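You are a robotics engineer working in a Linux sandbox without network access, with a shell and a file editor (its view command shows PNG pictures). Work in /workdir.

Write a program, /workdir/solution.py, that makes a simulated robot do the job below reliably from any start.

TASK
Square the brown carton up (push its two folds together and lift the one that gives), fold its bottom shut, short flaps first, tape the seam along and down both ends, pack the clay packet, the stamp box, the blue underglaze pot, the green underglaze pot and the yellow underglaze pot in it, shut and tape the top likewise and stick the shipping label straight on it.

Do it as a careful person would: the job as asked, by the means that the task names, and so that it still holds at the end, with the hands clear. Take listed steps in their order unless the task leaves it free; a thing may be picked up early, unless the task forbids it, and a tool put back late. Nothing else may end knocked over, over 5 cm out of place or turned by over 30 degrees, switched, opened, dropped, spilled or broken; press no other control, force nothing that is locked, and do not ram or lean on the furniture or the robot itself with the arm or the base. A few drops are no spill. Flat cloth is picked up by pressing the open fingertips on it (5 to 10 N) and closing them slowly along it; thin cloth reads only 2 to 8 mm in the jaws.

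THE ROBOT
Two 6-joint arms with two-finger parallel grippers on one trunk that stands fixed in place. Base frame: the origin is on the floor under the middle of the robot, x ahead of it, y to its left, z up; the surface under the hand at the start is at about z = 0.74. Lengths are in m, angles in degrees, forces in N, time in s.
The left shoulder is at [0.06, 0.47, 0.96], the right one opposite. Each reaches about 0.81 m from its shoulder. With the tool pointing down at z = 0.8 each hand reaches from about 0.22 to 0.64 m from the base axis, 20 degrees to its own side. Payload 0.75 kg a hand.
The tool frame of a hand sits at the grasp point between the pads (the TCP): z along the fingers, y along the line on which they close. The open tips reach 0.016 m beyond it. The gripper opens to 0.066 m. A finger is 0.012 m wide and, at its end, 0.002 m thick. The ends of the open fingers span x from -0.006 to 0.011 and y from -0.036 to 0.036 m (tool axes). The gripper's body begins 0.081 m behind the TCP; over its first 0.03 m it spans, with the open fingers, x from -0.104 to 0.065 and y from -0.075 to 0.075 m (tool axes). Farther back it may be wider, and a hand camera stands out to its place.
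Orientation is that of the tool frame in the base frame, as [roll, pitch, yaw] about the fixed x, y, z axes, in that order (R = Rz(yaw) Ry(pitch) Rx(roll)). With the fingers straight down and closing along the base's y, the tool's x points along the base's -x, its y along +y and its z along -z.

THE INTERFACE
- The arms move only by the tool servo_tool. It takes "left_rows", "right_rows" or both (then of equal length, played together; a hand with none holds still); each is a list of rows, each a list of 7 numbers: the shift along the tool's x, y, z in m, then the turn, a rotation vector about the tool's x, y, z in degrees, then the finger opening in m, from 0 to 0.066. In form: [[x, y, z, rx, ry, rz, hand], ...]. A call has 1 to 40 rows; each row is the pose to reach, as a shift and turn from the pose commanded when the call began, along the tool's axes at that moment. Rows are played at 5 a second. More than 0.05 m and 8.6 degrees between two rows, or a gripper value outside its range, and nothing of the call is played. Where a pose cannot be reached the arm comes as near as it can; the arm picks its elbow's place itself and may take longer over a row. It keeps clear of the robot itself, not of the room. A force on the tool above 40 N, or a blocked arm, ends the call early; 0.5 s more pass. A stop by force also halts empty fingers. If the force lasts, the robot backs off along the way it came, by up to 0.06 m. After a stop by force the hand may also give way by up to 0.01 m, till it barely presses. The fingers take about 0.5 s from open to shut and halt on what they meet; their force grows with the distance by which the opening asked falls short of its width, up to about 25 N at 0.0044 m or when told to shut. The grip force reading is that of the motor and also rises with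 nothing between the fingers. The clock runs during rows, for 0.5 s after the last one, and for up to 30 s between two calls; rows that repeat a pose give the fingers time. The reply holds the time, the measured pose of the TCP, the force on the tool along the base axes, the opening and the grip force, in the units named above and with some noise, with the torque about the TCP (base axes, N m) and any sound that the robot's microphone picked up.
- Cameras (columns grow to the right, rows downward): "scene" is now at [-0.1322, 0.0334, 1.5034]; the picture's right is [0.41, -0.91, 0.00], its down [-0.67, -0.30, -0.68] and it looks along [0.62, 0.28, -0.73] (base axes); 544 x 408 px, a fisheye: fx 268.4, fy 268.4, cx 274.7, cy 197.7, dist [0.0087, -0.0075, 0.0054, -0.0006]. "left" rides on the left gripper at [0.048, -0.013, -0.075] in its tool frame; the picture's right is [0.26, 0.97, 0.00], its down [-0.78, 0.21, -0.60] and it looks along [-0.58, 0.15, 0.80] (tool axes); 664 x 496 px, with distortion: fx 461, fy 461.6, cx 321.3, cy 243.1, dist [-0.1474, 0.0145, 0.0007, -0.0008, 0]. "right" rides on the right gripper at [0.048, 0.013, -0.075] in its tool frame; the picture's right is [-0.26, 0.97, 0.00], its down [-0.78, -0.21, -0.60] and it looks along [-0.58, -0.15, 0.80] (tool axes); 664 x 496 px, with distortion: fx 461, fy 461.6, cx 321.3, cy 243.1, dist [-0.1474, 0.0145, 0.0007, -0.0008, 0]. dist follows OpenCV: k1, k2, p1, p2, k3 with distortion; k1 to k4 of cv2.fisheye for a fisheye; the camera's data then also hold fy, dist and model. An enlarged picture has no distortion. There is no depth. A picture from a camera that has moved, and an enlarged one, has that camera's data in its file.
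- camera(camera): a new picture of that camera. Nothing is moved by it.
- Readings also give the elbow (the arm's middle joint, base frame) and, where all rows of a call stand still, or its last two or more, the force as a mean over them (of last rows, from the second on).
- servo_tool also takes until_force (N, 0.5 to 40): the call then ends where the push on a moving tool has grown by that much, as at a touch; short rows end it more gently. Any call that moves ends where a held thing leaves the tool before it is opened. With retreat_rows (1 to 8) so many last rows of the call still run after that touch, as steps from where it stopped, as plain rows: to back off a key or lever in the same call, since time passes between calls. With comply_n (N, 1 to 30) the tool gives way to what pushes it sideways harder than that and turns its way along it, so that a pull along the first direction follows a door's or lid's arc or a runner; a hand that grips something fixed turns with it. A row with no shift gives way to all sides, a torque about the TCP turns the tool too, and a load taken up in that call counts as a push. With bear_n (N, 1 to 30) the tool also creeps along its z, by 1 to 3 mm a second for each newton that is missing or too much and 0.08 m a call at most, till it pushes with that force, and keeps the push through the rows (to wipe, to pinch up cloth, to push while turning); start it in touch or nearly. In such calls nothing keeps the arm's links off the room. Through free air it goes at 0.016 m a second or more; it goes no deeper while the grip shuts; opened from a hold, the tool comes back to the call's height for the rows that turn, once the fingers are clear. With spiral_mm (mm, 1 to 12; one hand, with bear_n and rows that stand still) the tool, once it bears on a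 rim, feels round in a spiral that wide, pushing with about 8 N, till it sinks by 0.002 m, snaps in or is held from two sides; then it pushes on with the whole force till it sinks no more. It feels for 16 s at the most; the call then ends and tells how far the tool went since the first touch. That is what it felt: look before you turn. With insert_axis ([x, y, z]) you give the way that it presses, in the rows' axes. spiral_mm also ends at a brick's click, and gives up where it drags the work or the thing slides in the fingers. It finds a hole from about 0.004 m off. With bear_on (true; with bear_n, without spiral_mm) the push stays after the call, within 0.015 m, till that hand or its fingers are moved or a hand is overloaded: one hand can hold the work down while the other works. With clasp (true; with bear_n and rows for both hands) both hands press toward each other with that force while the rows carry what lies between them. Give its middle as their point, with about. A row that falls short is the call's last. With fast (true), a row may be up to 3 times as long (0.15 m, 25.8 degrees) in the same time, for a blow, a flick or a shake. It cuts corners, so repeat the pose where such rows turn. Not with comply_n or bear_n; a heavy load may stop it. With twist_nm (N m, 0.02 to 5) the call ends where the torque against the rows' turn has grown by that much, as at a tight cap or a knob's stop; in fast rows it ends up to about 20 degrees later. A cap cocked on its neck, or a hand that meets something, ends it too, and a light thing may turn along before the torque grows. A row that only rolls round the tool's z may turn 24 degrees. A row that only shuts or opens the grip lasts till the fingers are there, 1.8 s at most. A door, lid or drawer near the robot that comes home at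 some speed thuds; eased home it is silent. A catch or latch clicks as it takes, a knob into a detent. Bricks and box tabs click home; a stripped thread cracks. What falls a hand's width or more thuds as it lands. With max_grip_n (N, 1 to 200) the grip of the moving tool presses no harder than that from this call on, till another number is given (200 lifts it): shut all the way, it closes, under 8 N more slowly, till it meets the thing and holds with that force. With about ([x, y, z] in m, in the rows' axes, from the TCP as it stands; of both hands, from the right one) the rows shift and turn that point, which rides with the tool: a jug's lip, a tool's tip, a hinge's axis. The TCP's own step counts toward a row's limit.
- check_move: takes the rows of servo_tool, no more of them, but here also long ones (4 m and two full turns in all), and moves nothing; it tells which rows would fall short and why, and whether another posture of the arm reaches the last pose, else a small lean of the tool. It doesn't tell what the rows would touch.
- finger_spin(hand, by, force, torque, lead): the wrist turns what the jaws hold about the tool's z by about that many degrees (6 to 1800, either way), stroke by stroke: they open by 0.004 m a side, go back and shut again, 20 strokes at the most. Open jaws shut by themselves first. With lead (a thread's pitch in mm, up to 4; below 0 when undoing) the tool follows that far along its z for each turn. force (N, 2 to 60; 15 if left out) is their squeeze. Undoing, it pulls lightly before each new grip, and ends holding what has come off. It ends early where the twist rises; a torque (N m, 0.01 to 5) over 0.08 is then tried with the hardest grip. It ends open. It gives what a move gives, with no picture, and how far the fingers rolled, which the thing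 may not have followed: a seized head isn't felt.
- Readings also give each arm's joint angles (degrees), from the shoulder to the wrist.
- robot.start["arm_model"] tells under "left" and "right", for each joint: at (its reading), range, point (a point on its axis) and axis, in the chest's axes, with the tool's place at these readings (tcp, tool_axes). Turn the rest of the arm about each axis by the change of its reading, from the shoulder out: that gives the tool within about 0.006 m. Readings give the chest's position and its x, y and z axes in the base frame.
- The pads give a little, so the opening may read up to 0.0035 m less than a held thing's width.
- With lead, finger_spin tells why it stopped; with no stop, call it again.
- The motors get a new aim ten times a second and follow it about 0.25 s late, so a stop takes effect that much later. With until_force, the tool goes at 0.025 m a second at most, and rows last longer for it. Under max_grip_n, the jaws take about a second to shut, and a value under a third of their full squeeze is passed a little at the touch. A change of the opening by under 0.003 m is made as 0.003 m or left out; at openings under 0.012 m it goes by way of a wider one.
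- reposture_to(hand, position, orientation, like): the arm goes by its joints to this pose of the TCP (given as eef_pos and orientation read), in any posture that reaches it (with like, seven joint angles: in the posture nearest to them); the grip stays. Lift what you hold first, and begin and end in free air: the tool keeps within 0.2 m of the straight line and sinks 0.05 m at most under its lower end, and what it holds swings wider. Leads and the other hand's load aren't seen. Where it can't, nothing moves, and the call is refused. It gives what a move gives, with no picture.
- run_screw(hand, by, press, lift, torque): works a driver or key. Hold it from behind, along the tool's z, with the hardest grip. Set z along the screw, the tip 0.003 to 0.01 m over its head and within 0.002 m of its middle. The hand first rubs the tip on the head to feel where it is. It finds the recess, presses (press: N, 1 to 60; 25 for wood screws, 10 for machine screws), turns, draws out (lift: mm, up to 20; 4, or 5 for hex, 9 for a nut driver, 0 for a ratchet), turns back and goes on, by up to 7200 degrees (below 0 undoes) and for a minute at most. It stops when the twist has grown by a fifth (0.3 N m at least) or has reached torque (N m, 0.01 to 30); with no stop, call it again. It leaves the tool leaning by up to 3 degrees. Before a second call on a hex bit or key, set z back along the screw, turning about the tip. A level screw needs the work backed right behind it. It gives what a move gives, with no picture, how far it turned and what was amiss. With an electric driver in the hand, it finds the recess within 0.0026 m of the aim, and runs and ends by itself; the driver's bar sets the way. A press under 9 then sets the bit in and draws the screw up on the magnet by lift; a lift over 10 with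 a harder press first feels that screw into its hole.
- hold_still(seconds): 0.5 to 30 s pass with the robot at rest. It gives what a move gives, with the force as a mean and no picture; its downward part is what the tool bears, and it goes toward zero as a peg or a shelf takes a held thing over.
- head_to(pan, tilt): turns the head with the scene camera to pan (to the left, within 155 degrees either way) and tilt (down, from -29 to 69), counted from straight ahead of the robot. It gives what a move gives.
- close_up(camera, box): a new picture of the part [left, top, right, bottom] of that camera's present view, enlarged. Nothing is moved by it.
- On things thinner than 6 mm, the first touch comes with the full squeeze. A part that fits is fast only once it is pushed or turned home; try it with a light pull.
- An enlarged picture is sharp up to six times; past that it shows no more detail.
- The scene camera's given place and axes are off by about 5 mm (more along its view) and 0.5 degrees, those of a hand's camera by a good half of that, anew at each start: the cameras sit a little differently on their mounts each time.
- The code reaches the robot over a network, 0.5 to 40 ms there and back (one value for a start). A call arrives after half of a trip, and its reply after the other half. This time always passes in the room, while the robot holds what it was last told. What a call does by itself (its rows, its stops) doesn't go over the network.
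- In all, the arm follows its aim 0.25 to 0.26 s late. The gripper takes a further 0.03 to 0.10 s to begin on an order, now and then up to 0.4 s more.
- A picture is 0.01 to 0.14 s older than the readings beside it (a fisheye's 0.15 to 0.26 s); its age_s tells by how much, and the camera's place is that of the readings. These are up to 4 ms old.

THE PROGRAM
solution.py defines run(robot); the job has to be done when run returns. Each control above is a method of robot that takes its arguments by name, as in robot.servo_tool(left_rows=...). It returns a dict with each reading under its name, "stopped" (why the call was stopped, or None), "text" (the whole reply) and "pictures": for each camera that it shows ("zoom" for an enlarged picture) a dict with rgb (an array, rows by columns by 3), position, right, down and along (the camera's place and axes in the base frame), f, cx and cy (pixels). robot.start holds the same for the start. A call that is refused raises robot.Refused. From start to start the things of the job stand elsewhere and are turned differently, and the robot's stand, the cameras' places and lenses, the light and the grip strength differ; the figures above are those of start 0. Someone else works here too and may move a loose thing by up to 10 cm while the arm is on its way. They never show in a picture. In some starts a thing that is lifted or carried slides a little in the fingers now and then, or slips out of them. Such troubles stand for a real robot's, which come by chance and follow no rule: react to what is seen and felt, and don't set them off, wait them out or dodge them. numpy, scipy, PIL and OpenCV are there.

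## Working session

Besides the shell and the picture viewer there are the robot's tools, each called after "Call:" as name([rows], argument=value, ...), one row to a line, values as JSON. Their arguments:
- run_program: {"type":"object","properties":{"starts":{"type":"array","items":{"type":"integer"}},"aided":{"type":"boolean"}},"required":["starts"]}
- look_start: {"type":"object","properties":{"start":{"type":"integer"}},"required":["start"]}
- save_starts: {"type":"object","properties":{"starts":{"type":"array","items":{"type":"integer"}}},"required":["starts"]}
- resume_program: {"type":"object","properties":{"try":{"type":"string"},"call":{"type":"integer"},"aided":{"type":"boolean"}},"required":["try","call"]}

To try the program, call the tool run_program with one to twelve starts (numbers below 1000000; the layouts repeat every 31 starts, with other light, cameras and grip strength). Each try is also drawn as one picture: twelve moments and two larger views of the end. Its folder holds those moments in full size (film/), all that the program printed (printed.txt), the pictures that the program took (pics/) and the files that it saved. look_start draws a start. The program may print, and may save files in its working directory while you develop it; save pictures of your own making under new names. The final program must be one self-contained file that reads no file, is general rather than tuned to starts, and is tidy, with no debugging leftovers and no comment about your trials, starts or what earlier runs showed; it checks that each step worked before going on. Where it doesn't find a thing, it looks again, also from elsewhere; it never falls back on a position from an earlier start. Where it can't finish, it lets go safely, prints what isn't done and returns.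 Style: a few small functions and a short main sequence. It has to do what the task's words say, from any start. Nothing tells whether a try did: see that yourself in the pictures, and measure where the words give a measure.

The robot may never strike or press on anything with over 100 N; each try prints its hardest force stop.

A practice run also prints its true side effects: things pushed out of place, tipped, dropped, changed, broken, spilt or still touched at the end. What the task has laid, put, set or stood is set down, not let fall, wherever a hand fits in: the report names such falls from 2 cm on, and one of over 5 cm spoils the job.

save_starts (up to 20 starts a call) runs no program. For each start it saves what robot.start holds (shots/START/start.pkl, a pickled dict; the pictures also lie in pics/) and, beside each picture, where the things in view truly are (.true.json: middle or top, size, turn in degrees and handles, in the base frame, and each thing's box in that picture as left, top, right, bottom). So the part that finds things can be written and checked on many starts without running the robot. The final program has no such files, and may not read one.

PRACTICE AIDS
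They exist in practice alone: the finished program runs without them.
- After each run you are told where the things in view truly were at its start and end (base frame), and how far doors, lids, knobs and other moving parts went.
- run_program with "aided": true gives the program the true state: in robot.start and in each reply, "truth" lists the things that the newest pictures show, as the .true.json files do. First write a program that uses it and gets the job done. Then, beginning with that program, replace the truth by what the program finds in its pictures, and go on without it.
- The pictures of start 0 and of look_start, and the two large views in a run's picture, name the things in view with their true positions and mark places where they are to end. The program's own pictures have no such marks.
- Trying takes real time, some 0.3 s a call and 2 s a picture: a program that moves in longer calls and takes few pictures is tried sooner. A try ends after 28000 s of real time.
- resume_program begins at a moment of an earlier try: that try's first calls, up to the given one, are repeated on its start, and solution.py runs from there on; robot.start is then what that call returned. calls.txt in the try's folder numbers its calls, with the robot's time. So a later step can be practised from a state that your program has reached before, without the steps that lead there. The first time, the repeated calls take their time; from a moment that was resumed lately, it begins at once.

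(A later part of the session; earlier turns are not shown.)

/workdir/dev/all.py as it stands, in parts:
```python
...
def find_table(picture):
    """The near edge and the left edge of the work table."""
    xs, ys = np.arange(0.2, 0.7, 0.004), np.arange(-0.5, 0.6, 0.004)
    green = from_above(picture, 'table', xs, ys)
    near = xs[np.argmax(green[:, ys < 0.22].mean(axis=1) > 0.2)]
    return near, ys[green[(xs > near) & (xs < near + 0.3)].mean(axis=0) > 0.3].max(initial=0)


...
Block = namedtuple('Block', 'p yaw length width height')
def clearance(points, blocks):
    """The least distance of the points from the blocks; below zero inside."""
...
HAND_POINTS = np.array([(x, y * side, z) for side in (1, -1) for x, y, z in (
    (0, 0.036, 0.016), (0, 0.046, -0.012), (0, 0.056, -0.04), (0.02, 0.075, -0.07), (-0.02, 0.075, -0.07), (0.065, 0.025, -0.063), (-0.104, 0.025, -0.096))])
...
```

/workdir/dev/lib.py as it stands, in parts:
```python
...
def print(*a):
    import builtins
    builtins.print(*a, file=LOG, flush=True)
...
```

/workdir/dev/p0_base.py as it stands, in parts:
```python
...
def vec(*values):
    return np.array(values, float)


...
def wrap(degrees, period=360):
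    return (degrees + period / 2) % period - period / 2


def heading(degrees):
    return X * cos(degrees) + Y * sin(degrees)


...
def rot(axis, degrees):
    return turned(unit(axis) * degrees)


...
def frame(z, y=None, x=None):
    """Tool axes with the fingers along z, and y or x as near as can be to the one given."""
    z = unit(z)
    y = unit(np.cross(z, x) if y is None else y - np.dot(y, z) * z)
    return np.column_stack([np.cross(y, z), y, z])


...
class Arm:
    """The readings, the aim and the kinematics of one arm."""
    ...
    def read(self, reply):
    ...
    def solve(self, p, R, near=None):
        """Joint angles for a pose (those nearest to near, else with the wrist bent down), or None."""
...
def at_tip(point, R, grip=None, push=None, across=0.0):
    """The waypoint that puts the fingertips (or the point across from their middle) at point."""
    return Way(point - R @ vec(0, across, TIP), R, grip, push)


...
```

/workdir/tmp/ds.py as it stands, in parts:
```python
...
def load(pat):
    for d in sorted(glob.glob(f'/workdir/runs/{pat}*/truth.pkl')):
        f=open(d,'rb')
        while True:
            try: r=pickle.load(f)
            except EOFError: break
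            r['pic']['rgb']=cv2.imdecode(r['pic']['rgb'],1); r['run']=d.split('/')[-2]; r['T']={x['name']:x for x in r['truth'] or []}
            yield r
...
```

```bash
cd /workdir; cat dev/p5_items.py; cat dev/dbg.py
```

```text
# ---------------------------------------------------------------- the goods

CARRY_HEIGHT, PARKED = TABLE + 0.14, 0.345

# The way of each just over the carton's floor (along the seam, across it); it pushes the one before to the end wall.
# The flat goods lie at the ends, so that the short flaps have room to fold in.
PACKING = {'stamp box': [(-0.042, 0.004)], 'clay packet': [(0.028, 0.004), (-0.028, 0.004), (0.05, 0.004)],
           'yellow pot': [(-0.018, 0.004), (0.034, 0.004), (-0.016, 0.004), (-0.016, 0.047)],
           'blue pot': [(-0.004, -0.025), (-0.016, -0.047)], 'green pot': [(0.02, 0.001)]}


# Points on the outside of the open hand (tool axes): the fingers, the rail and the two cameras.
HAND_POINTS = np.array([(x, y * side, z) for side in (1, -1) for x, y, z in (
    (0, 0.036, 0.016), (0, 0.046, -0.012), (0, 0.056, -0.04), (0.02, 0.075, -0.07), (-0.02, 0.075, -0.07), (0.065, 0.025, -0.063), (-0.104, 0.025, -0.096))])

# How a hand takes one of the goods: its closing line turned from the good's width, its lean about that line, and its roll.
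Grasp = namedtuple('Grasp', 'arm twist lean roll')


def grasp_way(grasp, name, place, grip=None):
    toward = azimuth(place.p - grasp.arm.shoulder)
    closing = heading(toward + 90 + wrap(place.yaw + grasp.twist - toward - 90, 180))
    R = rot(closing, grasp.lean) @ rot(np.cross(Z, closing), grasp.roll) @ frame(-Z, closing)
    return Way(level(place.p, TABLE + GOODS[name].grasp), R, grip)


def within_reach(arm, way):
    return arm.reaches(way) and arm.reaches(way._replace(p=level(way.p, CARRY_HEIGHT)))


def choose_grasp(bench, name, arms):
    """The most upright grasp that is within reach and keeps clear of the neighbours."""
    place, blocks, pot = bench.goods[name], bench.blocks(name), name.endswith('pot')

    def awkwardness(g):
        return abs(g.lean) + 3 * abs(g.roll) + (0 if pot else 1.5 * abs(g.twist)) + 35 * arms.index(g.arm)

    options = product(arms, range(-90, 90, 15) if pot else range(-16, 17, 8), range(-40, 41, 5), [0] if pot else range(-16, 17, 4))
    best, lowest = None, np.inf
    for grasp in sorted(map(Grasp._make, options), key=awkwardness):
        if awkwardness(grasp) > lowest:
            break
        way = grasp_way(grasp, name, place)
        if within_reach(grasp.arm, way):
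            cost = awkwardness(grasp) + 3000 * max(0, 0.012 - clearance(way.p + HAND_POINTS @ way.R.T, blocks)) + 2 * abs(way.R[0, 1])
            if cost < lowest:
                best, lowest = grasp, cost
    if best is None:
        raise Failure(f'the {name} is out of reach')
    return best


def travel(bot, arm, way, height):
    """Up to that height, and on it to over way."""
    if arm.goal.p[2] < height - 0.005:
        bot.fly({arm: arm.touch(level(arm.goal.p, height) + arm.goal.R @ Z * TIP, arm.goal.R)})
    bot.swing({arm: way._replace(p=level(way.p, height))})


def holds(arm, name):
    return -0.008 < arm.width - GOODS[name].width < 0.005


def try_pick(bot, bench, name, grasp, height):
    """Look at the good from close by, take it and lift it."""
    arm, kind, place = grasp.arm, GOODS[name], bench.goods[name]
    way = grasp_way(grasp, name, place, OPEN)
    travel(bot, arm, way, height)
    bot.fly({arm: Way(way.p - way.R @ vec(-0.012, 0, 0.04) + Z * abs(way.R[2, 0]) * 0.03)})
    seen = fit_good(bot.picture(arm), name, [place], 0.02, 10)
    log('   seen', name, grasp[1:], seen and (mm(seen.p - place.p), round(seen.yaw - place.yaw), round(seen.score, 2)))
    if not seen:
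        return False
    way = Way(level(seen.p, way.p[2]), rot(Z, seen.yaw - place.yaw) @ way.R)
    bot.fly({arm: way._replace(p=way.p - way.R @ Z * 0.04)}, 0.1)
    if not bot.move({arm: way}, 0.06) or norm(arm.p - way.p) > 0.009:
        log('   off', arm)
        return False
    bot.move({arm: [Way(grip=0)] * 6}, max_grip_n=18)
    log('   grip', name, arm.width)
    if not holds(arm, name):
        return False
    arm.hold(kind.weight, ZERO, ZERO)
    drawn = way.p - way.R @ Z * 0.04
    return bot.move({arm: [Way(drawn), Way(level(drawn, height))]}, 0.12) and holds(arm, name)


def let_go(bot, arm, opening, height):
    arm.hold(0, ZERO, ZERO)
    bot.move({arm: [Way(grip=opening)] * 3}, max_grip_n=200)
    bot.fly({arm: arm.touch(level(arm.goal.p, height) + arm.goal.R @ Z * TIP, arm.goal.R, None, ZERO)}, 0.12)


def pick(bot, bench, name, arms, height):
    for _ in range(4):
        grasp = choose_grasp(bench, name, arms)
        if try_pick(bot, bench, name, grasp, height):
            return grasp
        let_go(bot, grasp.arm, OPEN, height)
        bot.rest(grasp.arm)
        bench.see_good(name)
    raise Failure(f'the {name} cannot be picked up')


def set_down(bot, arm, name, point, height):
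    for _ in range(3):
        if bot.move({arm: Way(point - Z * 0.002)}, 0.04, until_force=14) or arm.p[2] < point[2] + 0.013:
            break
    log('   down', arm)
    let_go(bot, arm, GOODS[name].width + 0.008, height)


def look_for_dropped(bot, bench, name):
    for arm in bot.arms:
        if arm.weight:
            bench.goods[name] = Place(level(arm.p, TABLE), azimuth(arm.R[:, 1]))
            let_go(bot, arm, OPEN, max(arm.p[2], TOP_UP + 0.12))
            bot.rest(arm)
    bench.see_good(name)


def parking_spots(bench):
    """Along the near edge, to the left of where the carton will be handled."""
    for y in (0.54, 0.45, 0.36):
        near = max(0.275, bench.near + (0.035 if y < bench.left + 0.04 else -0.08))
        far = bench.near + (0.25 if y < bench.left + 0.12 else 0.19 if y < bench.left + 0.2 else 0.13)
        yield from (vec(x, y, TABLE) for x in np.arange(near, far, 0.01))


def handover_spots(bench):
    """Beside the flat carton, the nearest to the left arm first."""
    spots = [vec(x, y, TABLE) for x in np.arange(bench.near + 0.05, 0.56, 0.02) for y in np.arange(-0.14, 0.16, 0.02)]
    flat = Block(bench.flat.p, bench.flat.yaw, 0.38, 0.26, 0.01)
    return sorted((p for p in spots if clearance(p, [flat]) > 0.05), key=lambda p: norm(p - bench.bot.left.shoulder))


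def choose_spot(bench, name, grasp, held):
    """A free spot, and the waypoint that stands the good on it."""
    arm, kind, blocks = grasp.arm, GOODS[name], bench.blocks(name)
    room = np.array([(x * 0.053, y * (kind.length / 2 + 0.015), 0.01) for x, y in product(np.linspace(-1, 1, 7), repeat=2)])
    upright = rot(held[:, 1] * (1, 1, 0), grasp.lean) @ frame(-Z, held[:, 1])
    parking = product((90, -90, 0, 180), parking_spots(bench)) if arm.sign > 0 else []
    nearer = ((azimuth(held[:, 1]) + turn, spot) for spot in handover_spots(bench) for turn in (0, 20, -20, 40, -40))
    for yaw, spot in chain(parking, nearer):
        way = Way(level(spot, TABLE + kind.grasp), rot(Z, yaw - azimuth(held[:, 1])) @ upright)
        if within_reach(arm, way) and clearance(spot + room @ rot(Z, -yaw), blocks) > 0:
            return Place(spot, yaw), way
    raise Failure(f'there is no room for the {name}')


def shift(bot, bench, name):
    """Carry one of the goods to a parking spot, or with the right hand to where the left one reaches it."""
    grasp = pick(bot, bench, name, bot.arms, CARRY_HEIGHT)
    arm = grasp.arm
    place, way = choose_spot(bench, name, grasp, arm.goal.R)
    travel(bot, arm, way, CARRY_HEIGHT)
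    bot.fly({arm: Way(way.p + Z * 0.02)}, 0.1)
    set_down(bot, arm, name, way.p, CARRY_HEIGHT)
    bench.goods[name] = place
    if place.p[1] < PARKED:
        bot.rest(arm)
        bench.see_good(name)


def clear_the_table(bot, bench):
    """Stand the goods aside, the nearest to the left arm first."""
    for _ in range(12):
        waiting = [name for name, place in bench.goods.items() if place.p[1] < PARKED]
        if not waiting:
            return
        name = min(waiting, key=lambda name: norm(bench.goods[name].p - bot.left.shoulder))
        try:
            shift(bot, bench, name)
        except Dropped:
            look_for_dropped(bot, bench, name)
    raise Failure('the goods cannot be stood aside')


def pack(bot, bench, name, box):
    left, height = bot.left, box.top[2] + 0.12
    bench.see_good(name)
    pick(bot, bench, name, [left], height)
    path = [level(box.top + box.t * t + box.s * s, TABLE + 0.01 + GOODS[name].grasp) for t, s in PACKING[name]]
    travel(bot, left, Way(path[0], frame(-Z, x=-box.s if PACKING[name][0][1] > 0 else box.s)), height)
    bot.fly({left: Way(path[0] + Z * 0.07)}, 0.12)
    bot.move({left: [Way(point + Z * 0.02) for point in path]}, 0.05)
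    log('   in', left)
    set_down(bot, left, name, path[-1], height)
    del bench.goods[name]


def pack_all(bot, bench):
    pinch_short_flaps(bot, [bot.right], bench.see_box(-58, -50), 50)
    for name in [name for name in PACKING for _ in range(3)]:
        try:
            if name in bench.goods:
                pack(bot, bench, name, bench.see_box(-58, -50, free=()))
        except Dropped:
            look_for_dropped(bot, bench, name)
    if bench.goods:
        raise Failure('the goods keep slipping')
    let_go_of_short_flaps(bot, [bot.right], bench.box, 50)

# ---- DEV ONLY
import builtins, json, pickle
np.set_printoptions(precision=4, suppress=True, linewidth=200)
LOG = None
RESUME = None
CHECK = 0
def log(*a):
    global LOG
    if LOG is None: LOG = open('log.txt', 'w')
    builtins.print(*a, file=LOG, flush=True)
def where():
    import traceback; return '>'.join(f.name for f in traceback.extract_stack() if 'solution' in f.filename and f.name not in('run','main','play','move','call','where','<lambda>','<genexpr>'))
def mm(v): return ','.join(str(int(round(x * 1000))) for x in v)
def ii(v): return ','.join(str(int(round(x))) for x in v)
Arm.__str__ = lambda s: f"{s.side[0].upper()} p{mm(s.p)} e{mm(s.p-s.goal.p)} r{ii(rotvec(s.R@s.goal.R.T))} f{ii(s.force)} w{s.width*1000:.0f} q{ii(s.q)} |"
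_Robot = Robot
class Robot(_Robot):
    tag = bench = None
    def snap(s, cam='scene'): return s.call('camera', camera=cam)['pictures'][cam]
    def __init__(s, api):
        s.n = 0; s.last = api.start; s.quiet = False; s.mem = {}; s.heard = []
        if RESUME:
            s.api = api; r0 = api.start if 'left_eef_pos' in api.start else api.hold_still(seconds=.5); st = min(pickle.loads(RESUME), key=lambda st: sum(norm(st[k]['p'] - r0[k + '_eef_pos']) for k in ('left', 'right'))); s.n = st['n'] + (r0 is not api.start); s.mem = st['mem']
            s.left, s.right = Arm.__new__(Arm), Arm.__new__(Arm); s.arms = (s.left, s.right)
            for a, k in zip(s.arms, ('left', 'right')): a.hold(0, ZERO, ZERO); a.__dict__.update(st[k]); a.goal = Way(*a.goal); a.goal_q = a.q
            s.scene = dict(st['scene'], rgb=np.zeros((408, 544, 3), np.uint8)); s.correction = st.get('correction', (ZERO, np.eye(3), np.ones(3, np.float32)))
            if st.get('bench'):
                s.bench = Bench.__new__(Bench); s.bench.__dict__.update(dict(tube=None, box=None)); s.bench.__dict__.update({k: ({'tube': Tube, 'box': Box}.get(k, Place)(*v) if isinstance(v, tuple) else {n: Place(*p) for n, p in v.items()} if isinstance(v, dict) else v) for k, v in st['bench'].items()}, bot=s)
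        else: super().__init__(api)
        s.sf = open('state.pkl', 'wb'); s.tf = open('truth.pkl', 'wb')
    def save(s):
        st = dict(n=s.n, mem=s.mem, scene={k: v for k, v in (s.scene or {}).items() if k != 'rgb'}, correction=s.correction, bench=s.bench and {k: (tuple(v) if isinstance(v, tuple) else {n: tuple(p) for n, p in v.items()} if isinstance(v, dict) else v) for k, v in s.bench.__dict__.items() if k != 'bot'}, **{a.side: dict(a.__dict__, goal=tuple(a.goal)) for a in s.arms})
        pickle.dump(st, s.sf); s.sf.flush()
    def call(s, name, **kw):
        if name == 'servo_tool' and CHECK:
            t = s.api.check_move(**{k: v for k, v in kw.items() if k.endswith('rows')})['text']
            if 'short' in t.replace('no row falls short','') or CHECK>1: log('   ? ', s.n + 1, where(), t[:400].replace('\n',' '))
        s.save(); s.n += 1
        r = s.last = super().call(name, **kw)
        if name in ('camera', 'close_up'):
            for k, p in r['pictures'].items(): pickle.dump(dict(n=s.n, cam=k, tag=s.tag, truth=r.get('truth'), pic=dict(p, rgb=cv2.imencode('.png', p['rgb'])[1]), correction=s.correction, arms=[(a.p, a.R, a.width, a.q) for a in s.arms]), s.tf); s.tf.flush()
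        if name == 'servo_tool':
            extra = [l for l in r['text'].split('\n') if l and not l.startswith(('t:', 'left', 'right', 'chest', 'head', 'stops so far', 'truth'))]
            if extra: log('   !', s.n, where(), *[e[:300] for e in extra])
        return r
    def play(s, steps, options):
        for a in steps[0]:
            q = a.goal_q
            for i, st in enumerate(steps):
                q2 = a.solve(st[a].p, st[a].R, q)
                if q2 is None: log('   ! no IK', s.n + 1, a.side, i, mm(st[a].p), 'd', round(norm(st[a].p - st[a].R @ Z * HAND - a.shoulder), 3), where()); break
                if np.abs(q2 - q).max() > 40: log('   ! jump', s.n + 1, a.side, i, ii(q), ii(q2))
                q = q2
        ok = super().play(steps, options)
        if not s.quiet or ok: log(s.n, *steps[0])
        return ok
    def truth(s):
        t = s.last.get('truth') or []
        return {x['name']: x for x in t}
    def angles(s):
        T = s.truth()
        log('   T', ' '.join(sorted(''.join(w[0] for w in k.split()[2:4]) + '=' + str(round(t['now'])) for k, t in T.items() if 'now' in t)), *[(mm(t.get('centre', t.get('top'))), t.get('yaw'), t.get('tilt')) for k, t in T.items() if k in ('brown carton', 'brown carton inside')])
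    def st(s, box, k=''):
        T = s.truth(); B = lambda p: mm([(np.array(p) - box.top) @ a for a in (box.t, box.s, Z)])
        log(k, *[n[0] + ':' + B(T['brown carton ' + n + ' wall']['centre']) for n in ('left', 'right') if 'brown carton ' + n + ' wall' in T], *[a.side[0].upper() + B(a.tip()) + ' e' + mm(a.p - a.goal.p) for a in s.arms],
            ' '.join(sorted(''.join(w[0] for w in k.split()[2:4]) + '=' + str(round(t['now'])) for k, t in T.items() if 'now' in t and 'back wall' not in k and 'right wall' not in k)))
    def gun(s):
        t = s.truth().get('red tape gun'); log('   G', t and {k: v for k, v in t.items() if k in ('centre', 'yaw', 'tilt', 'handles', 'foot_top_z')})
    def parts(s, word='carton'):
        for k, t in s.truth().items():
            if word in k: log('   P', k, *[t[x] for x in ('centre', 'top', 'size', 'yaw', 'tilt', 'now', 'foot_top_z') if x in t])
def rep(b,box,k=''):
    R=b.right; g=b.truth().get('red tape gun'); T=b.truth()
    ang=' '.join(sorted(''.join(w[0] for w in n.split()[2:4])+'='+str(round(t['now'])) for n,t in T.items() if 'now' in t and 'back wall' not in n and 'right wall' not in n))
    B=lambda p:mm([(np.array(p)-box.top)@a for a in(box.t,box.s,Z)])
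    if not g: return log(k,'no gun',ang)
    h=np.array(g['handles'][0]); d=unit(np.array(g['centre'])-h); G0=R.R@GUN_GRIP.R.T; gz=unit(np.cross(d,G0[:,1])); gx=cos(11)*d-sin(11)*np.cross(gz,d); gy=np.cross(gz,gx)
    e=d@R.R; log(k,'pv',round(54-np.degrees(np.arctan2(e[0],e[2]))),round(np.degrees(np.arcsin(e[1]))+11),'true',B(h+gx*.235+gy*ROLLER[1]),'be',round(np.degrees(np.arctan2(-gx[2],-gx@box.t))),'ln',round(np.degrees(np.arcsin(gx@box.s))),'f',ii([R.force@a for a in(box.t,box.s,Z)]),*[n[0]+':'+B(T['brown carton '+n+' wall']['centre']) for n in('left',) if 'brown carton '+n+' wall' in T],*[x for x in ang.split() if 5<int(x[3:])<87])
def loadpic(f):
    p = json.load(open(f[:-4] + '.json')); p['rgb'] = cv2.imread(f)[..., ::-1].copy()
    for k in ('position', 'right', 'down', 'along'): p[k] = np.array(p[k])
    return p
def run(api):
    b = Robot(api)
    try: main(b)
    except Failure as e:
        import traceback; log('FAILURE', e, [(f.name, f.lineno) for f in traceback.extract_tb(e.__traceback__)][1:])
    finally: b.save()
def true_goods(b):
    b.snap(); out={}
    for k,t in b.truth().items():
        n=k.replace(' underglaze','')
        if n in GOODS: out[n]=Place(np.array(t['centre']),t['yaw'] if 'pot' not in n else 90)
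    return out
def true_box(b,z=None,near=110):
    b.snap(); T=b.truth(); C=lambda n:T.get('brown carton'+n) and np.array(T['brown carton'+n]['centre'])
    f,k,l,r=C(''),C(' back wall'),C(' left wall'),C(' right wall')
    if f is not None and k is not None: c=(f+k)/2; az=azimuth(f-k)+90
    elif l is not None and r is not None: c=(l+r)/2; az=azimuth(l-r)
    else: log('   no walls',[n for n in T if 'carton' in n]); return Box(*b.mem['box'])
    box=box_at(level(c,z or c[2]+.052),near+wrap(az-near,180)); b.mem['box']=tuple(box); log('   box',mm(box.top),round(azimuth(box.t),1),'c',mm(c),*([round(azimuth(l-r)%180,1)] if l is not None and r is not None else [])); return box
def true_roller(b,box):
    b.snap(); R=b.right; g=b.truth().get('red tape gun')
    h=np.array(g['handles'][0]); d=unit(np.array(g['centre'])-h); G0=R.R@GUN_GRIP.R.T; gz=unit(np.cross(d,G0[:,1])); gx=cos(11)*d-sin(11)*np.cross(gz,d); gy=np.cross(gz,gx)
    return (h+gx*.235+gy*ROLLER[1]-box.top)@np.column_stack([box.t,box.s,Z])

def _tube(b):
    T=b.truth(); t=T.get('brown carton'); a=[(x['now'] if 'back' not in k else 180-x['now']) for k,x in T.items() if k.endswith('wall') and 'now' in x]
    return t and a and Tube(level(t['centre'],TABLE),t['yaw'],a[0])
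def _box(T,guess):
    C=lambda n:T.get('brown carton'+n) and np.array(T['brown carton'+n]['centre']); y=(T.get('brown carton') or T.get('brown carton inside') or {}).get('yaw')
    a=[(x['now'] if 'back' not in k else 180-x['now']) for k,x in T.items() if k.endswith('wall') and 'now' in x]
    if y is None or not a: return None
    up=1 if guess.top[2]>.9 else -1; u=heading(y); n=heading(y+90*up); v=heading(y+a[0]*up)
    cs=[c+d for c,d in((C(''),v*.075+n*.00175),(C(' back wall'),-v*.075-n*.00175),(C(' left wall'),u*.1117),(C(' right wall'),-u*.1117)) if c is not None]
    A=lambda v,near:v*np.sign(v@near)
    return Box(level(np.mean(cs,axis=0),guess.top[2]),A(u,guess.t),A(v,guess.s))
def see_tube(s,*a,f=Bench.see_tube):
    b=s.bot; b.tag=('tube',tuple(s.tube))
    try: x=f(s,*a)
    finally: b.tag=None
    t=_tube(b); log(b.n,'tube',mm(x.p),ii(x[1:]),*(['err',mm((x.p-t.p)[:2]),ii([x.yaw-t.yaw,x.angle-t.angle])] if t else [])); return x
def see_box(s,long,short,*a,f=Bench.see_box,**k):
    b=s.bot; L=np.broadcast_to(long,2); b.tag=('box',tuple(s.box._replace(flaps=(L[0],short,L[1],short))))
    try: x=f(s,long,short,*a,**k)
    finally: b.tag=None
    t=_box(b.truth(),x); log(b.n,'box',mm(x.top),round(azimuth(x.t)),'skew',round(skew(x)),*(['err',mm((x.top-t.top)[:2]),ii([azimuth(x.t)-azimuth(t.t),skew(x)-skew(t)])] if t else []),ii(x.flaps),flapstr(b)); return x
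def flapstr(b): return ' '.join(sorted(''.join(w[0] for w in k.split()[2:4])+'='+str(round(t['now'])) for k,t in b.truth().items() if 'now' in t and 'wall' not in k and abs(t['now'])>2))
Bench.see_tube=see_tube; Bench.see_box=see_box
def far_view(b,box):
    R=b.right; w=R.touch(box.top-box.t*.21+Z*.02,frame(sloped(box.t,80),x=-box.t),OPEN,ZERO)
    b.swing({R:R.touch(w.p+Z*.09,w.R,OPEN,ZERO)}); b.fly({R:w}); b.snap('right'); b.rest(*b.arms); b.zoom(box.top-Z*.04,.17)
def lab(b):
    t=b.truth().get('shipping label'); L=b.left
    log('   L',t and (mm(t['centre']),t['yaw'],t.get('tilt'),t.get('foot_top_z'),'tool',mm((np.array(t['centre'])-L.tip())@L.R)),'tip',mm(L.tip()),'e',mm(L.p-L.goal.p),'w',round(L.width*1e4))
```

```bash
cd /workdir; cat dev/t.sh dev/l.sh; ls runs 2>/dev/null | tail -5; ls | head -30
```

```text
ip transform (rotate, not shift)
#!/bin/bash
# t.sh RUN... : tape logs
cd /workdir; for r in "$@"; do for d in runs/$r*; do echo == $d; grep 'pv \|heard\|## tape\|seen -\?[0-9]\|FAIL\|no IK\|stopped\|strip' $d/log.txt | sed 's/   ! [0-9]* [a-z_>]* heard:/>>/; s/ l:[-0-9,]*//; s/rip/r/g' | awk '/^>>/{printf " %s",$0; next} {printf "\n%s",$0} END{print ""}' | cut -c1-130; done; done
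#!/bin/bash
# l.sh RUN [start ...] : logs from the line matching $F on
r=$1; shift; for d in /workdir/runs/$r*; do s=${d##*start}; if [ $# = 0 ] || [[ " $* " == *" $s "* ]]; then echo "== ${d##*/}"; cat $d/log.txt | sed -n "/${F:-.}/,\$p" | grep -v "${V:-^   seen\|^   grip\|^   down}" | sed 's/ [a-z][bt]=-\?0\b//g; s/(the readings.*//; s/; the commanded pose.*//; s/np.float64//g' | if [ -n "$Q" ]; then cat; else sed 's/ q[-0-9,]*//g'; fi | cut -c1-${W:-200} | head -${N:-200}; tail -5 $d/printed.txt; fi; done
100_start5
100_start7
101_start5
102_start22
103_start22
__pycache__
dev
pics
runs
shots
solution.py
start0
tmp
```

```bash
cd /workdir; dev/t.sh 101 103; ls runs/103_start22; ls runs/103_start22/pics | head -50 | tr '\n' ' '; cat dev/m.py
```

```text
== runs/101_start5

## tape2 394
406 seen -86,24,61 held -4,0,-11 -2,14,-4
408 seen -107,4,47 held -9,2,-6 -3,13,-4
-155,40 115 pv 13 4 true -161,-8,43 be 115 ln 0 f 5,-6,-6
-150,-45 132 pv 13 4 true -152,-3,-38 be 132 ln 0 f 9,-8,-4
-126,-45 132 pv 14 4 true -129,-1,-45 be 133 ln 0 f -8,7,-6 >> r
-125,-36 132,9 pv 13 -2 true -125,-1,-38 be 127 ln -1 f -13,4,-6 >> r
-125,-4 128,8 pv 14 -4 true -126,-1,-15 be 122 ln -1 f -7,1,-9
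-125,2 124,1 pv 13 1 true -126,-2,-7 be 121 ln -1 f -7,8,-4
-122,30 116 pv 13 2 true -130,-5,22 be 114 ln -1 f -6,8,-3
-97,26 108 pv 13 2 true -106,-3,18 be 106 ln 0 f -4,8,-3 >> r
-95,12 105,1,11 pv 11 5 true -109,-9,12 be 105 ln -1 f -5,6,11
419 seen -107,-7,12 miss -10,-4,0 >> r
-60,12 96,1,11 pv 10 4 true -59,-6,12 be 96 ln -2 f -2,3,10 >> r, r
-10,12 82,1,11 pv 10 3 true -14,-9,11 be 80 ln -2 f -1,0,8
423 seen -12,-7,12 miss -11,-10,0 >> r
40,12 64,1,10 pv 8 0 true 28,-9,11 be 59 ln -5 f -3,-4,6 >> r
80,12 40,1,8 pv 8 -3 true 70,-9,10 be 33 ln -5 f -5,-5,1
426 seen 70,-8,12 miss -20,-18,0 >> r
104,12 32,0,7 pv 8 -3 true 100,-1,9 be 26 ln -6 f -9,-7,0
106,12 30,0,1 pv 8 1 true 102,-1,13 be 26 ln -6 f -8,-7,-4
134,10 28 pv 8 1 true 131,3,14 be 25 ln -5 f -9,-8,-4
134,-12 24 pv 8 1 true 129,3,-6 be 20 ln -4 f -10,-9,-4
125,-14 23 pv 8 1 true 125,3,-10 be 20 ln -5 f 3,1,-2 >> r
125,-18 23,-7 pv 6 5 true 123,-2,-14 be 21 ln -7 f 7,0,-6 >> r
125,-45 23,-7 pv 2 7 true 125,-15,-44 be 24 ln -11 f 4,-1,-1 >> snap
125,-45 45,-6 pv -1 10 true 129,-26,-50 be 48 ln -14 f 13,8,-6
125,-45 60,-4 pv -1 10 true 136,-25,-46 be 64 ln -14 f 9,7,-4
170,-40 60 pv 10 4 true 174,9,-45 be 59 ln -2 f -5,-6,-5
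170,70 75 pv 11 5 true 175,10,58 be 74 ln -3 f 1,0,-7
== runs/103_start22

## tape2 382
393 seen -102,-7,67 held 9,0,-11 -1,4,-1
395 seen -106,6,50 held 8,2,-9 0,5,-1
-155,40 115 pv 5 0 true -160,-4,34 be 114 ln 0 f 5,-5,-5
-150,-42 132 pv 8 0 true -151,5,-53 be 131 ln 3 f 6,-5,-4
-126,-42 132 pv 7 0 true -126,2,-59 be 131 ln 1 f -6,5,-6 >> r, snap, r
-125,-32 132,9 pv 7 -8 true -125,8,-53 be 125 ln 2 f -11,6,-6 >> r
-125,2 128,8 pv 7 -10 true -126,4,-24 be 120 ln 0 f -7,0,-8
-125,8 124,1 pv 8 -4 true -126,6,-16 be 120 ln 2 f -5,5,-5
-120,34 116 pv 10 -1 true -124,12,17 be 115 ln 4 f -4,5,-5
-92,28 108 pv 9 0 true -95,14,16 be 107 ln 4 f -5,6,-3 >> r
-92,14 103,1,9 pv 6 4 true -90,4,12 be 106 ln 2 f -3,5,7
406 seen -87,7,14 miss 0,5,0 >> r
-60,14 94,1,9 pv 5 5 true -52,-6,12 be 98 ln 1 f -3,4,8 >> r, r
-15,14 82,1,9 pv 3 5 true 3,-10,12 be 87 ln 0 f 0,3,7
410 seen 6,-7,14 miss 0,2,0 >> r
40,12 64,1,9 pv 0 -3 true 32,-9,10 be 59 ln -1 f -3,-2,9 >> r
75,12 42,1,8 pv -1 -7 true 61,-16,11 be 35 ln -2 f -4,-2,4
413 seen 59,-20,12 miss -15,-12,0
90,12 35,1,8 pv -2 -7 true 91,-7,9 be 27 ln -3 f -4,-3,4
415 seen 90,-15,12 miss -16,-22,0 >> snap, r
104,12 32,0,7 pv -3 -8 true 99,-2,12 be 23 ln -5 f -6,-5,1
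106,12 30,0,1 pv -4 -2 true 106,-3,11 be 26 ln -5 f -3,-2,-2
136,10 28 pv -4 3 true 146,-3,-4 be 30 ln -5 f -7,-5,-3
136,-14 24 pv -4 2 true 143,-3,-28 be 25 ln -5 f -7,-6,-3
126,-16 23 pv -4 2 true 134,-3,-34 be 24 ln -5 f 7,5,-7 >> r
126,-20 23,-6 pv -4 4 true 124,-6,-36 be 24 ln -6 f 13,5,-7 >> r
126,-45 23,-6 pv -6 4 true 125,-10,-53 be 24 ln -8 f 5,-2,-2 >> snap
126,-45 45,-5 pv -7 5 true 125,-16,-60 be 46 ln -10 f 7,6,-6
126,-45 60,-4 pv -7 6 true 138,-13,-56 be 62 ln -10 f 8,4,-4
170,-40 60 pv -3 5 true 194,0,-55 be 63 ln -5 f -5,-6,-4
170,70 75 pv -1 5 true 195,5,53 be 77 ln -5 f 1,1,-8
calls.txt
film
film.png
log.txt
pics
printed.txt
solution.py
state.pkl
truth.pkl
435_zoom.json 435_zoom.png 436_zoom.json 436_zoom.png 446_zoom.json 446_zoom.png 448_zoom.json 448_zoom.png 460_zoom.json 460_zoom.png 464_zoom.json 464_zoom.png 467_zoom.json 467_zoom.png 469_zoom.json 469_zoom.png 493_right.json 493_right.png 496_zoom.json 496_zoom.png 497_zoom.json 497_zoom.png 498_zoom.json 498_zoom.png 503_zoom.json 503_zoom.png 505_zoom.json 505_zoom.png 507_zoom.json 507_zoom.png 509_zoom.json 509_zoom.png 511_zoom.json 511_zoom.png 513_zoom.json 513_zoom.png 515_zoom.json 515_zoom.png 520_zoom.json 520_zoom.png 522_zoom.json 522_zoom.png 524_zoom.json 524_zoom.png 528_zoom.json 528_zoom.png 531_zoom.json 531_zoom.png #!/usr/bin/env python3
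# montage: m.py RUN [cols] [size] [filter...]  -> tmp/m.png
import sys,glob,cv2,numpy as np,os
run=sys.argv[1]
cv2.imwrite('/workdir/tmp/m.png',np.zeros((8,8,3),np.uint8))
d=sorted(glob.glob(f'/workdir/runs/{run}*'),key=os.path.getmtime)[-1] if run!='-' else sorted(glob.glob('/workdir/runs/*'),key=os.path.getmtime)[-1]
cols=int(sys.argv[2]) if len(sys.argv)>2 else 3
S=int(sys.argv[3]) if len(sys.argv)>3 else 500
fs=[f for f in sorted(glob.glob(d+'/pics/*.png')) if not os.path.basename(f).startswith('000')]
fl=sys.argv[4:]
def ok(f):
    b=os.path.basename(f); n=int(b.split('_')[0])
    if not fl: return 'scene' not in b
    nums=[x for x in fl if x[0].isdigit()]; cams=[x for x in fl if not x[0].isdigit()]
    a=not nums or any((int(x.split('-')[0])<=n<=int(x.split('-')[-1])) for x in nums)
    return a and (any(c in b for c in cams) if cams else True)
ims=[]
for f in fs:
    if not ok(f): continue
    i=cv2.imread(f); k=S/max(i.shape[:2]); i=cv2.resize(i,None,fx=k,fy=k,interpolation=cv2.INTER_AREA if k<1 else cv2.INTER_CUBIC)
    cv2.putText(i,os.path.basename(f)[:-4],(4,16),0,0.55,(0,255,255),2); ims.append(i)
H=max(i.shape[0] for i in ims)
ims=[np.pad(i,((0,H-i.shape[0]),(0,S-i.shape[1]),(0,0))) for i in ims]
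while len(ims)%cols: ims.append(ims[0]*0)
cv2.imwrite('/workdir/tmp/m.png',np.vstack([np.hstack(ims[r:r+cols]) for r in range(0,len(ims),cols)]))
print(d,len(ims))
```

```bash
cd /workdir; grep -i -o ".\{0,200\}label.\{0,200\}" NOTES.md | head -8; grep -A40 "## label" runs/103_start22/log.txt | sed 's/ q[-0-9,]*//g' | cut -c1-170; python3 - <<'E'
import json
d=json.load(open('shots/22/pics/000_scene.true.json'))
for t in (d if isinstance(d,list) else d.get('things',d)):
    if 'label' in t['name'] or 'mark' in str(t): print(t)
E
```

```text
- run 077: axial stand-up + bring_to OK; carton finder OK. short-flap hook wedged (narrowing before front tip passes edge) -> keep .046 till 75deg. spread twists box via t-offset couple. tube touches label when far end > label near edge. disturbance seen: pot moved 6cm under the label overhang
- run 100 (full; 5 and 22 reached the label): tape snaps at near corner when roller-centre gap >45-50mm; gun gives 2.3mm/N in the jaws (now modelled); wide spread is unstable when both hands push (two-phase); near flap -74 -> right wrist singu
## label 441
   score 0.121 92,93,86,93
442 box 393,-103,851 136 skew 1 err 0,2 -1,-2 92,93,86,93 bt=90 rt=94
   L ('575,181,929', -80.0, 36, [0.896, 0.962], 'tool', '-25,3,36') tip 539,170,951 e -1,1,-3 w 0
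   L ('418,-104,911', -137.0, 39, [0.875, 0.946], 'tool', '-8,16,44') tip 406,-73,945 e 0,1,-5 w 0
   L ('428,-96,911', -137.0, 39, [0.876, 0.947], 'tool', '-9,17,44') tip 416,-65,945 e 1,0,0 w 0
   L ('428,-95,889', -137.0, 38, [0.854, 0.924], 'tool', '-9,15,44') tip 415,-63,921 e 2,0,2 w 0
   L ('421,-88,879', -137.0, 26, [0.854, 0.904], 'tool', '-8,2,44') tip 405,-52,900 e 3,0,1 w 0
   L ('415,-83,869', -137.0, 13, [0.854, 0.883], 'tool', '-7,-10,42') tip 396,-44,878 e 3,-1,1 w 0
   L ('413,-80,863', -137.0, 3, [0.854, 0.871], 'tool', '-7,-15,41') tip 393,-40,867 e 4,-1,5 w 2
   L ('412,-79,862', -137.0, 1, [0.854, 0.869], 'tool', '-6,-15,41') tip 393,-39,865 e 4,0,4 w 2
   L ('410,-77,859', -136.0, 0, [0.854, 0.863], 'tool', '-6,-13,40') tip 392,-39,865 e 3,1,-1 w 139
   L ('410,-77,856', -136.0, 0, [0.854, 0.857], 'tool', '-23,-25,68') tip 367,-16,865 e 2,0,-3 w 141
   L ('390,-55,856', -135.0, 0, [0.854, 0.857], 'tool', '-46,53,103') tip 343,5,954 e 1,1,-1 w 141
   ! jump 473 left 3 49,9,113,-77,-26,169 49,7,111,96,26,-5
   L ('390,-55,856', -135.0, 0, [0.854, 0.857], 'tool', '-13,116,216') tip 356,83,1057 e 55,-373,-16 w 659
{'name': 'shipping label', 'centre': [0.613, 0.182, 0.815], 'size': [0.076, 0.114, 0.0], 'yaw': -79.0, 'tilt': 0, 'foot_top_z': [0.814, 0.816], 'box': [242, 56, 264, 77]}
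{'name': 'label feeder', 'centre': [0.639, 0.186, 0.777], 'size': [0.12, 0.118, 0.075], 'yaw': -79.0, 'tilt': 0, 'foot_top_z': [0.74, 0.815], 'box': [236, 53, 270, 86]}
```

```bash
cd /workdir; python3 dev/m.py 103_start22 4 380 503-531 zoom
```

```text
/workdir/runs/103_start22 12
```

View /workdir/tmp/m.png

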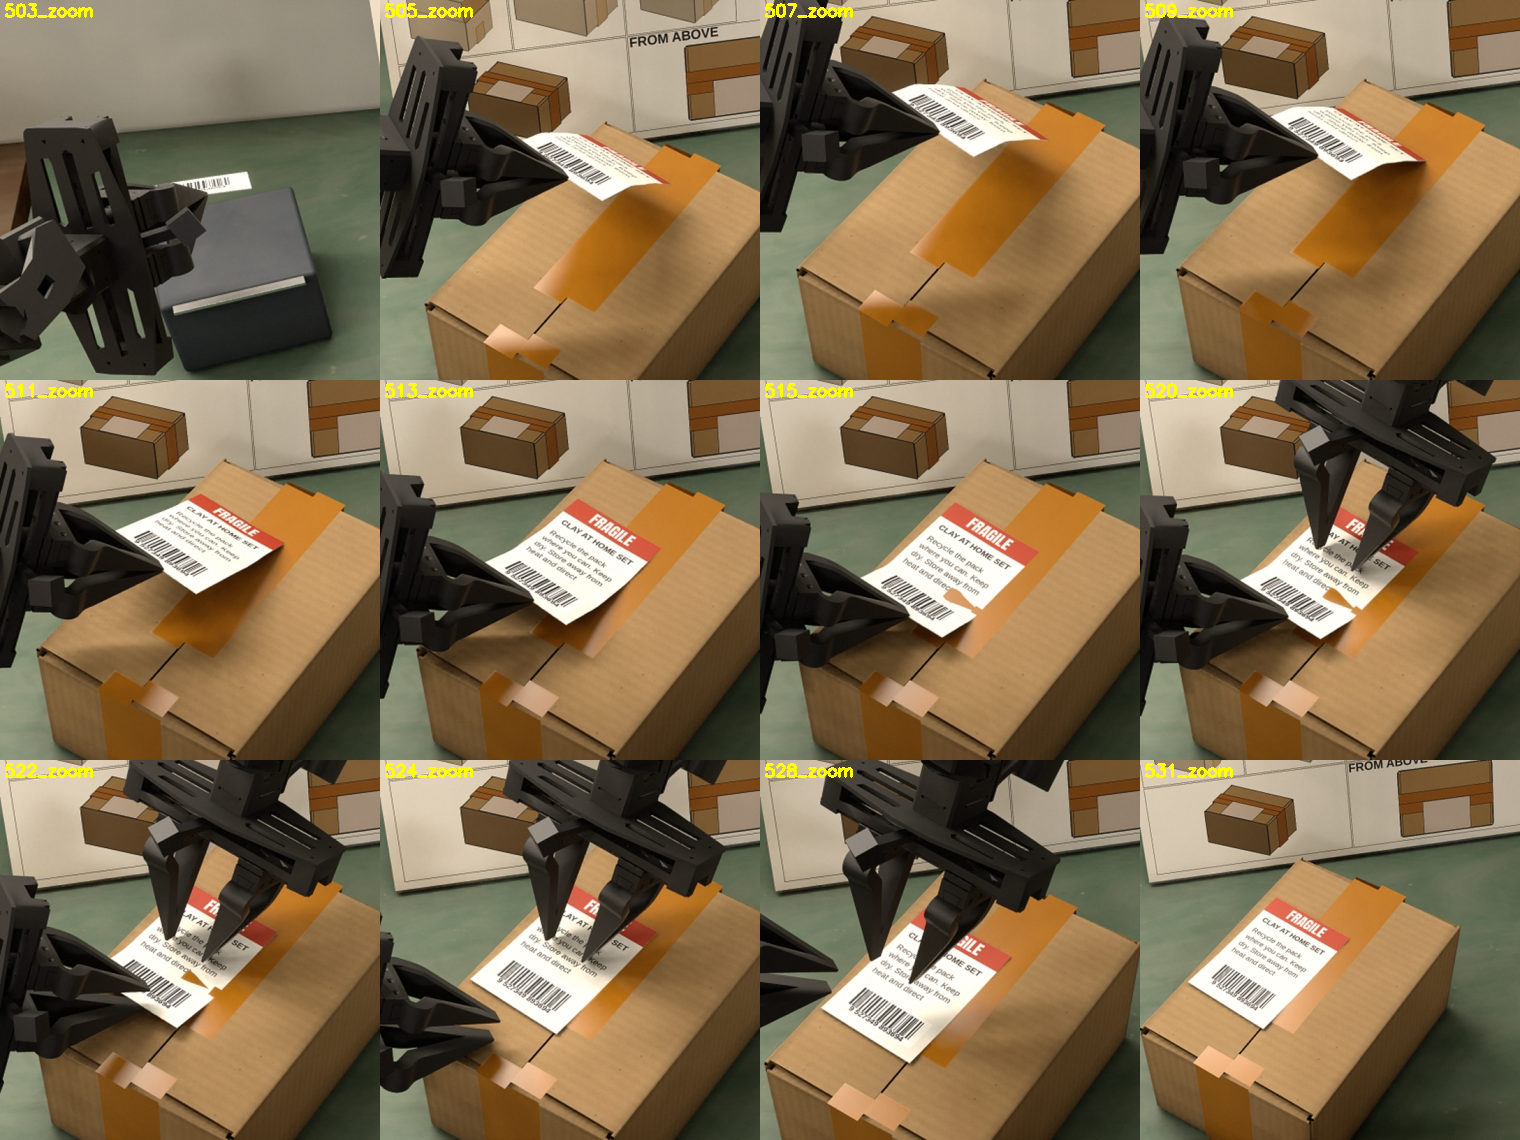

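```bash
cd /workdir; cat > tmp/lk.py <<'E'
import pickle,json,sys
exec(open('dev/p0_base.py').read())
def ii(v): return ','.join(str(int(round(x))) for x in v)
def at_label(point,yaw,side,off=-30,tilt=27): return at_tip(point, rot(Z,yaw)@rot(Y,tilt)@frame(heading(off),x=heading(off+90*side)))
rows=[]
for n in range(31):
    st=pickle.load(open(f'shots/{n}/start.pkl','rb')); d=json.load(open(f'shots/{n}/pics/000_scene.true.json'))
    L=[t for t in (d if isinstance(d,list) else d['things']) if t['name']=='shipping label']
    if not L: continue
    rows.append((n,np.array(L[0]['centre']),wrap(L[0]['yaw']+90,180)))
a=Arm('left',st)
for n,p,yaw in sorted(rows,key=lambda r:r[2]):
    w=at_label(p+rot(Z,yaw)@vec(-.043,0,0),yaw,-1); q=a.solve(w.p,w.R)
    print(n,ii(p*1000),round(yaw),q is not None and ii(q),end=' | ')
print()
for x in(.39,.43):
  for az in(134,142):
    t,s=heading(az),heading(az-90); m=vec(x,-.09,.855)+s*.03
    print(x,az,*[ii(a.solve(*at_label(m+t*al+Z*up,az-180,-1)[:2])) for al,up in((.01,.095),(.046,.007),(.11,.1),(.11,.2))])
E
python3 tmp/lk.py
```

```text
14 603,167,815 -34 13,44,97,103,50,-34 | 15 620,133,815 -33 17,47,91,104,46,-30 | 1 561,171,815 -31 15,39,110,114,50,-45 | 10 546,134,815 -26 23,37,114,131,45,-52 | 0 692,205,815 -25 9,51,81,99,45,-23 | 13 680,185,815 -15 16,47,90,122,35,-37 | 26 587,221,815 -14 15,36,117,137,45,-56 | 28 612,79,815 -14 32,45,96,152,30,-57 | 2 616,200,815 -3 23,38,112,161,38,-65 | 25 657,114,815 -3 31,47,91,169,25,-68 | 5 574,175,815 -2 30,36,118,-7,-41,107 | 20 545,101,815 -2 42,38,113,-169,38,-82 | 23 616,59,815 -2 40,46,92,-169,25,-84 | 12 582,3,815 -1 49,49,87,-147,25,-100 | 4 635,142,815 0 31,43,101,-3,-30,107 | 8 585,92,815 0 41,41,104,-167,32,-84 | 16 585,42,815 0 45,45,94,-155,28,-93 | 18 633,88,815 0 37,46,93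,-171,26,-82 | 27 635,142,815 0 31,43,101,-3,-30,107 | 30 635,192,815 0 25,40,107,167,34,-68 | 3 629,100,815 2 37,45,95,-168,27,-84 | 6 587,101,815 3 41,41,104,-161,33,-87 | 21 553,30,815 4 51,45,96,-139,33,-103 | 11 539,187,815 5 37,33,125,-169,45,-80 | 17 595,135,815 6 38,40,107,-161,35,-87 | 24 583,153,815 6 37,38,112,-164,38,-84 | 9 624,99,815 8 41,45,94,-149,29,-97 | 29 654,251,815 10 22,40,108,-2,-34,105 | 22 613,182,815 11 34,39,109,-161,36,-87 | 7 590,271,815 22 31,35,121,-153,44,-88 | 19 624,114,815 24 46,49,87,-114,37,-120 | 
0.39 134 48,30,92,99,29,-9 48,35,103,125,35,-39 48,14,117,115,31,-28 48,4,109,83,28,9
0.39 142 51,27,96,115,20,-21 52,33,107,145,31,-52 55,12,120,140,23,-44 55,2,112,87,15,11
0.43 134 44,34,84,90,32,-1 44,39,96,115,36,-31 44,18,111,107,34,-21 44,9,103,80,33,11
0.43 142 47,31,89,103,22,-9 48,36,101,135,30,-44 50,16,114,127,25,-34 50,6,106,83,19,13
```

```bash
cd /workdir; cat > tmp/lk.py <<'E'
import pickle,json,sys
for f in('p0_base','p1_sight','p5_items'): exec(open(f'dev/{f}.py').read())
def ii(v): return ','.join(str(int(round(x))) for x in v)
def at_label(point,yaw,side,off=-30,tilt=27): return at_tip(point, rot(Z,yaw)@rot(Y,tilt)@frame(heading(off),x=heading(off+90*side)))
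P=np.vstack([HAND_POINTS[6:14],HAND_POINTS[:7],[(x,y,z) for x in(-.08,-.05) for y in(-.025,.025) for z in(-.09,)],[(x,y,z) for x in(-.03,.03) for y in(-.04,.04) for z in(-.13,-.2)]])
P=P[abs(P[:,2])>.05]
for n in (12,21,16,23,28,20,8,0,10):
    st=pickle.load(open(f'shots/{n}/start.pkl','rb')); d=json.load(open(f'shots/{n}/pics/000_scene.true.json'))
    L=[t for t in (d if isinstance(d,list) else d['things']) if t['name']=='shipping label'][0]
    p,yaw=np.array(L['centre']),wrap(L['yaw']+90,180); a=Arm('left',st)
    near=find_table(st['pictures']['scene'])[0]; B=Block(vec(max(.39,near+.09),-.09,0),138,.227,.157,.116)
    print(n,round(near,2),end=': ')
    for side,off,tilt in((-1,-30,27),(1,-30,27),(1,-45,27),(1,-45,33),(1,-38,30)):
        w=at_label(p+rot(Z,yaw)@vec(-.043,0,0),yaw,side,off,tilt); b=-heading(yaw+off)*.04; q=a.solve(w.p,w.R,vec(30,40,100,0,-30,-60))
        print(round(1000*min(clearance(w.p+k*b+P@w.R.T,[B]) for k in(0,1))),q is not None and ii(q[3:]),end=' | ')
    print()
for off,tilt in((-30,27),(-45,27),(-38,30)):
 for x,az in((.39,142),(.43,134)):
    t,s=heading(az),heading(az-90); m=vec(x,-.09,.855)+s*.03;B=Block(vec(x,-.09,0),az,.227,.157,.116)
    ws=[at_label(m+t*al+Z*up,az-180,1,off,tilt) for al,up in((.01,.095),(.046,.007),(.11,.1))]
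    print(off,x,az,*[ii(a.solve(*w[:2],vec(30,40,100,-50,-30,-30))) for w in ws],round(1000*clearance(ws[1].p+P@ws[1].R.T,[B])))
E
python3 tmp/lk.py
```

```text
12 0.34: -17 33,-25,80 | -7 33,-25,-100 | -4 -14,-30,-61 | 10 -22,-25,-49 | 4 4,-23,-73 | 
21 0.25: -7 41,-33,77 | -3 41,-33,-103 | 6 1,-36,-71 | 16 -4,-30,-63 | 4 18,-30,-82 | 
16 0.23: 33 25,-28,87 | 4 25,-28,-93 | 28 -16,-35,-60 | 37 -24,-29,-49 | 18 -1,-27,-70 | 
23 0.25: 71 11,-25,96 | 30 11,-25,-84 | 66 -30,-34,-51 | 72 -39,-29,-38 | 53 -17,-26,-58 | 
28 0.24: 113 152,30,-57 | 78 -28,-30,-57 | 112 -57,-42,-35 | 116 -66,-39,-23 | 97 -50,-34,-37 | 
20 0.21: 62 11,-38,98 | 30 11,-38,-82 | 69 -22,-45,-60 | 72 -28,-40,-51 | 52 -10,-38,-65 | 
8 0.25: 70 13,-32,96 | 34 13,-32,-84 | 65 -23,-40,-57 | 71 -29,-34,-47 | 54 -10,-32,-64 | 
0 0.35: 254 99,45,-23 | 232 -81,-45,-23 | 272 -94,-62,-10 | 273 -100,-61,-1 | 254 -93,-53,-10 | 
10 0.22: 147 131,45,-52 | 141 -49,-45,-52 | 179 -72,-57,-38 | 179 -78,-54,-28 | 161 -66,-49,-38 | 
-30 0.39 142 51,27,96,-65,-20,-21 52,33,107,-35,-31,-52 55,12,120,-40,-23,-44 27
-30 0.43 134 44,34,84,-90,-32,-1 44,39,96,-65,-36,-31 44,18,111,-73,-34,-21 27
-45 0.39 142 45,32,91,-80,-40,-9 45,38,102,-61,-45,-33 47,17,116,-66,-41,-25 28
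-45 0.43 134 39,42,73,-95,-51,3 39,45,86,-82,-52,-18 38,25,103,-85,-52,-14 28
-38 0.39 142 48,29,92,-82,-30,-4 48,35,104,-56,-36,-34 50,14,117,-64,-31,-23 27
-38 0.43 134 41,38,77,-98,-42,8 41,41,90,-80,-43,-17 40,21,105,-86,-43,-10 27
```

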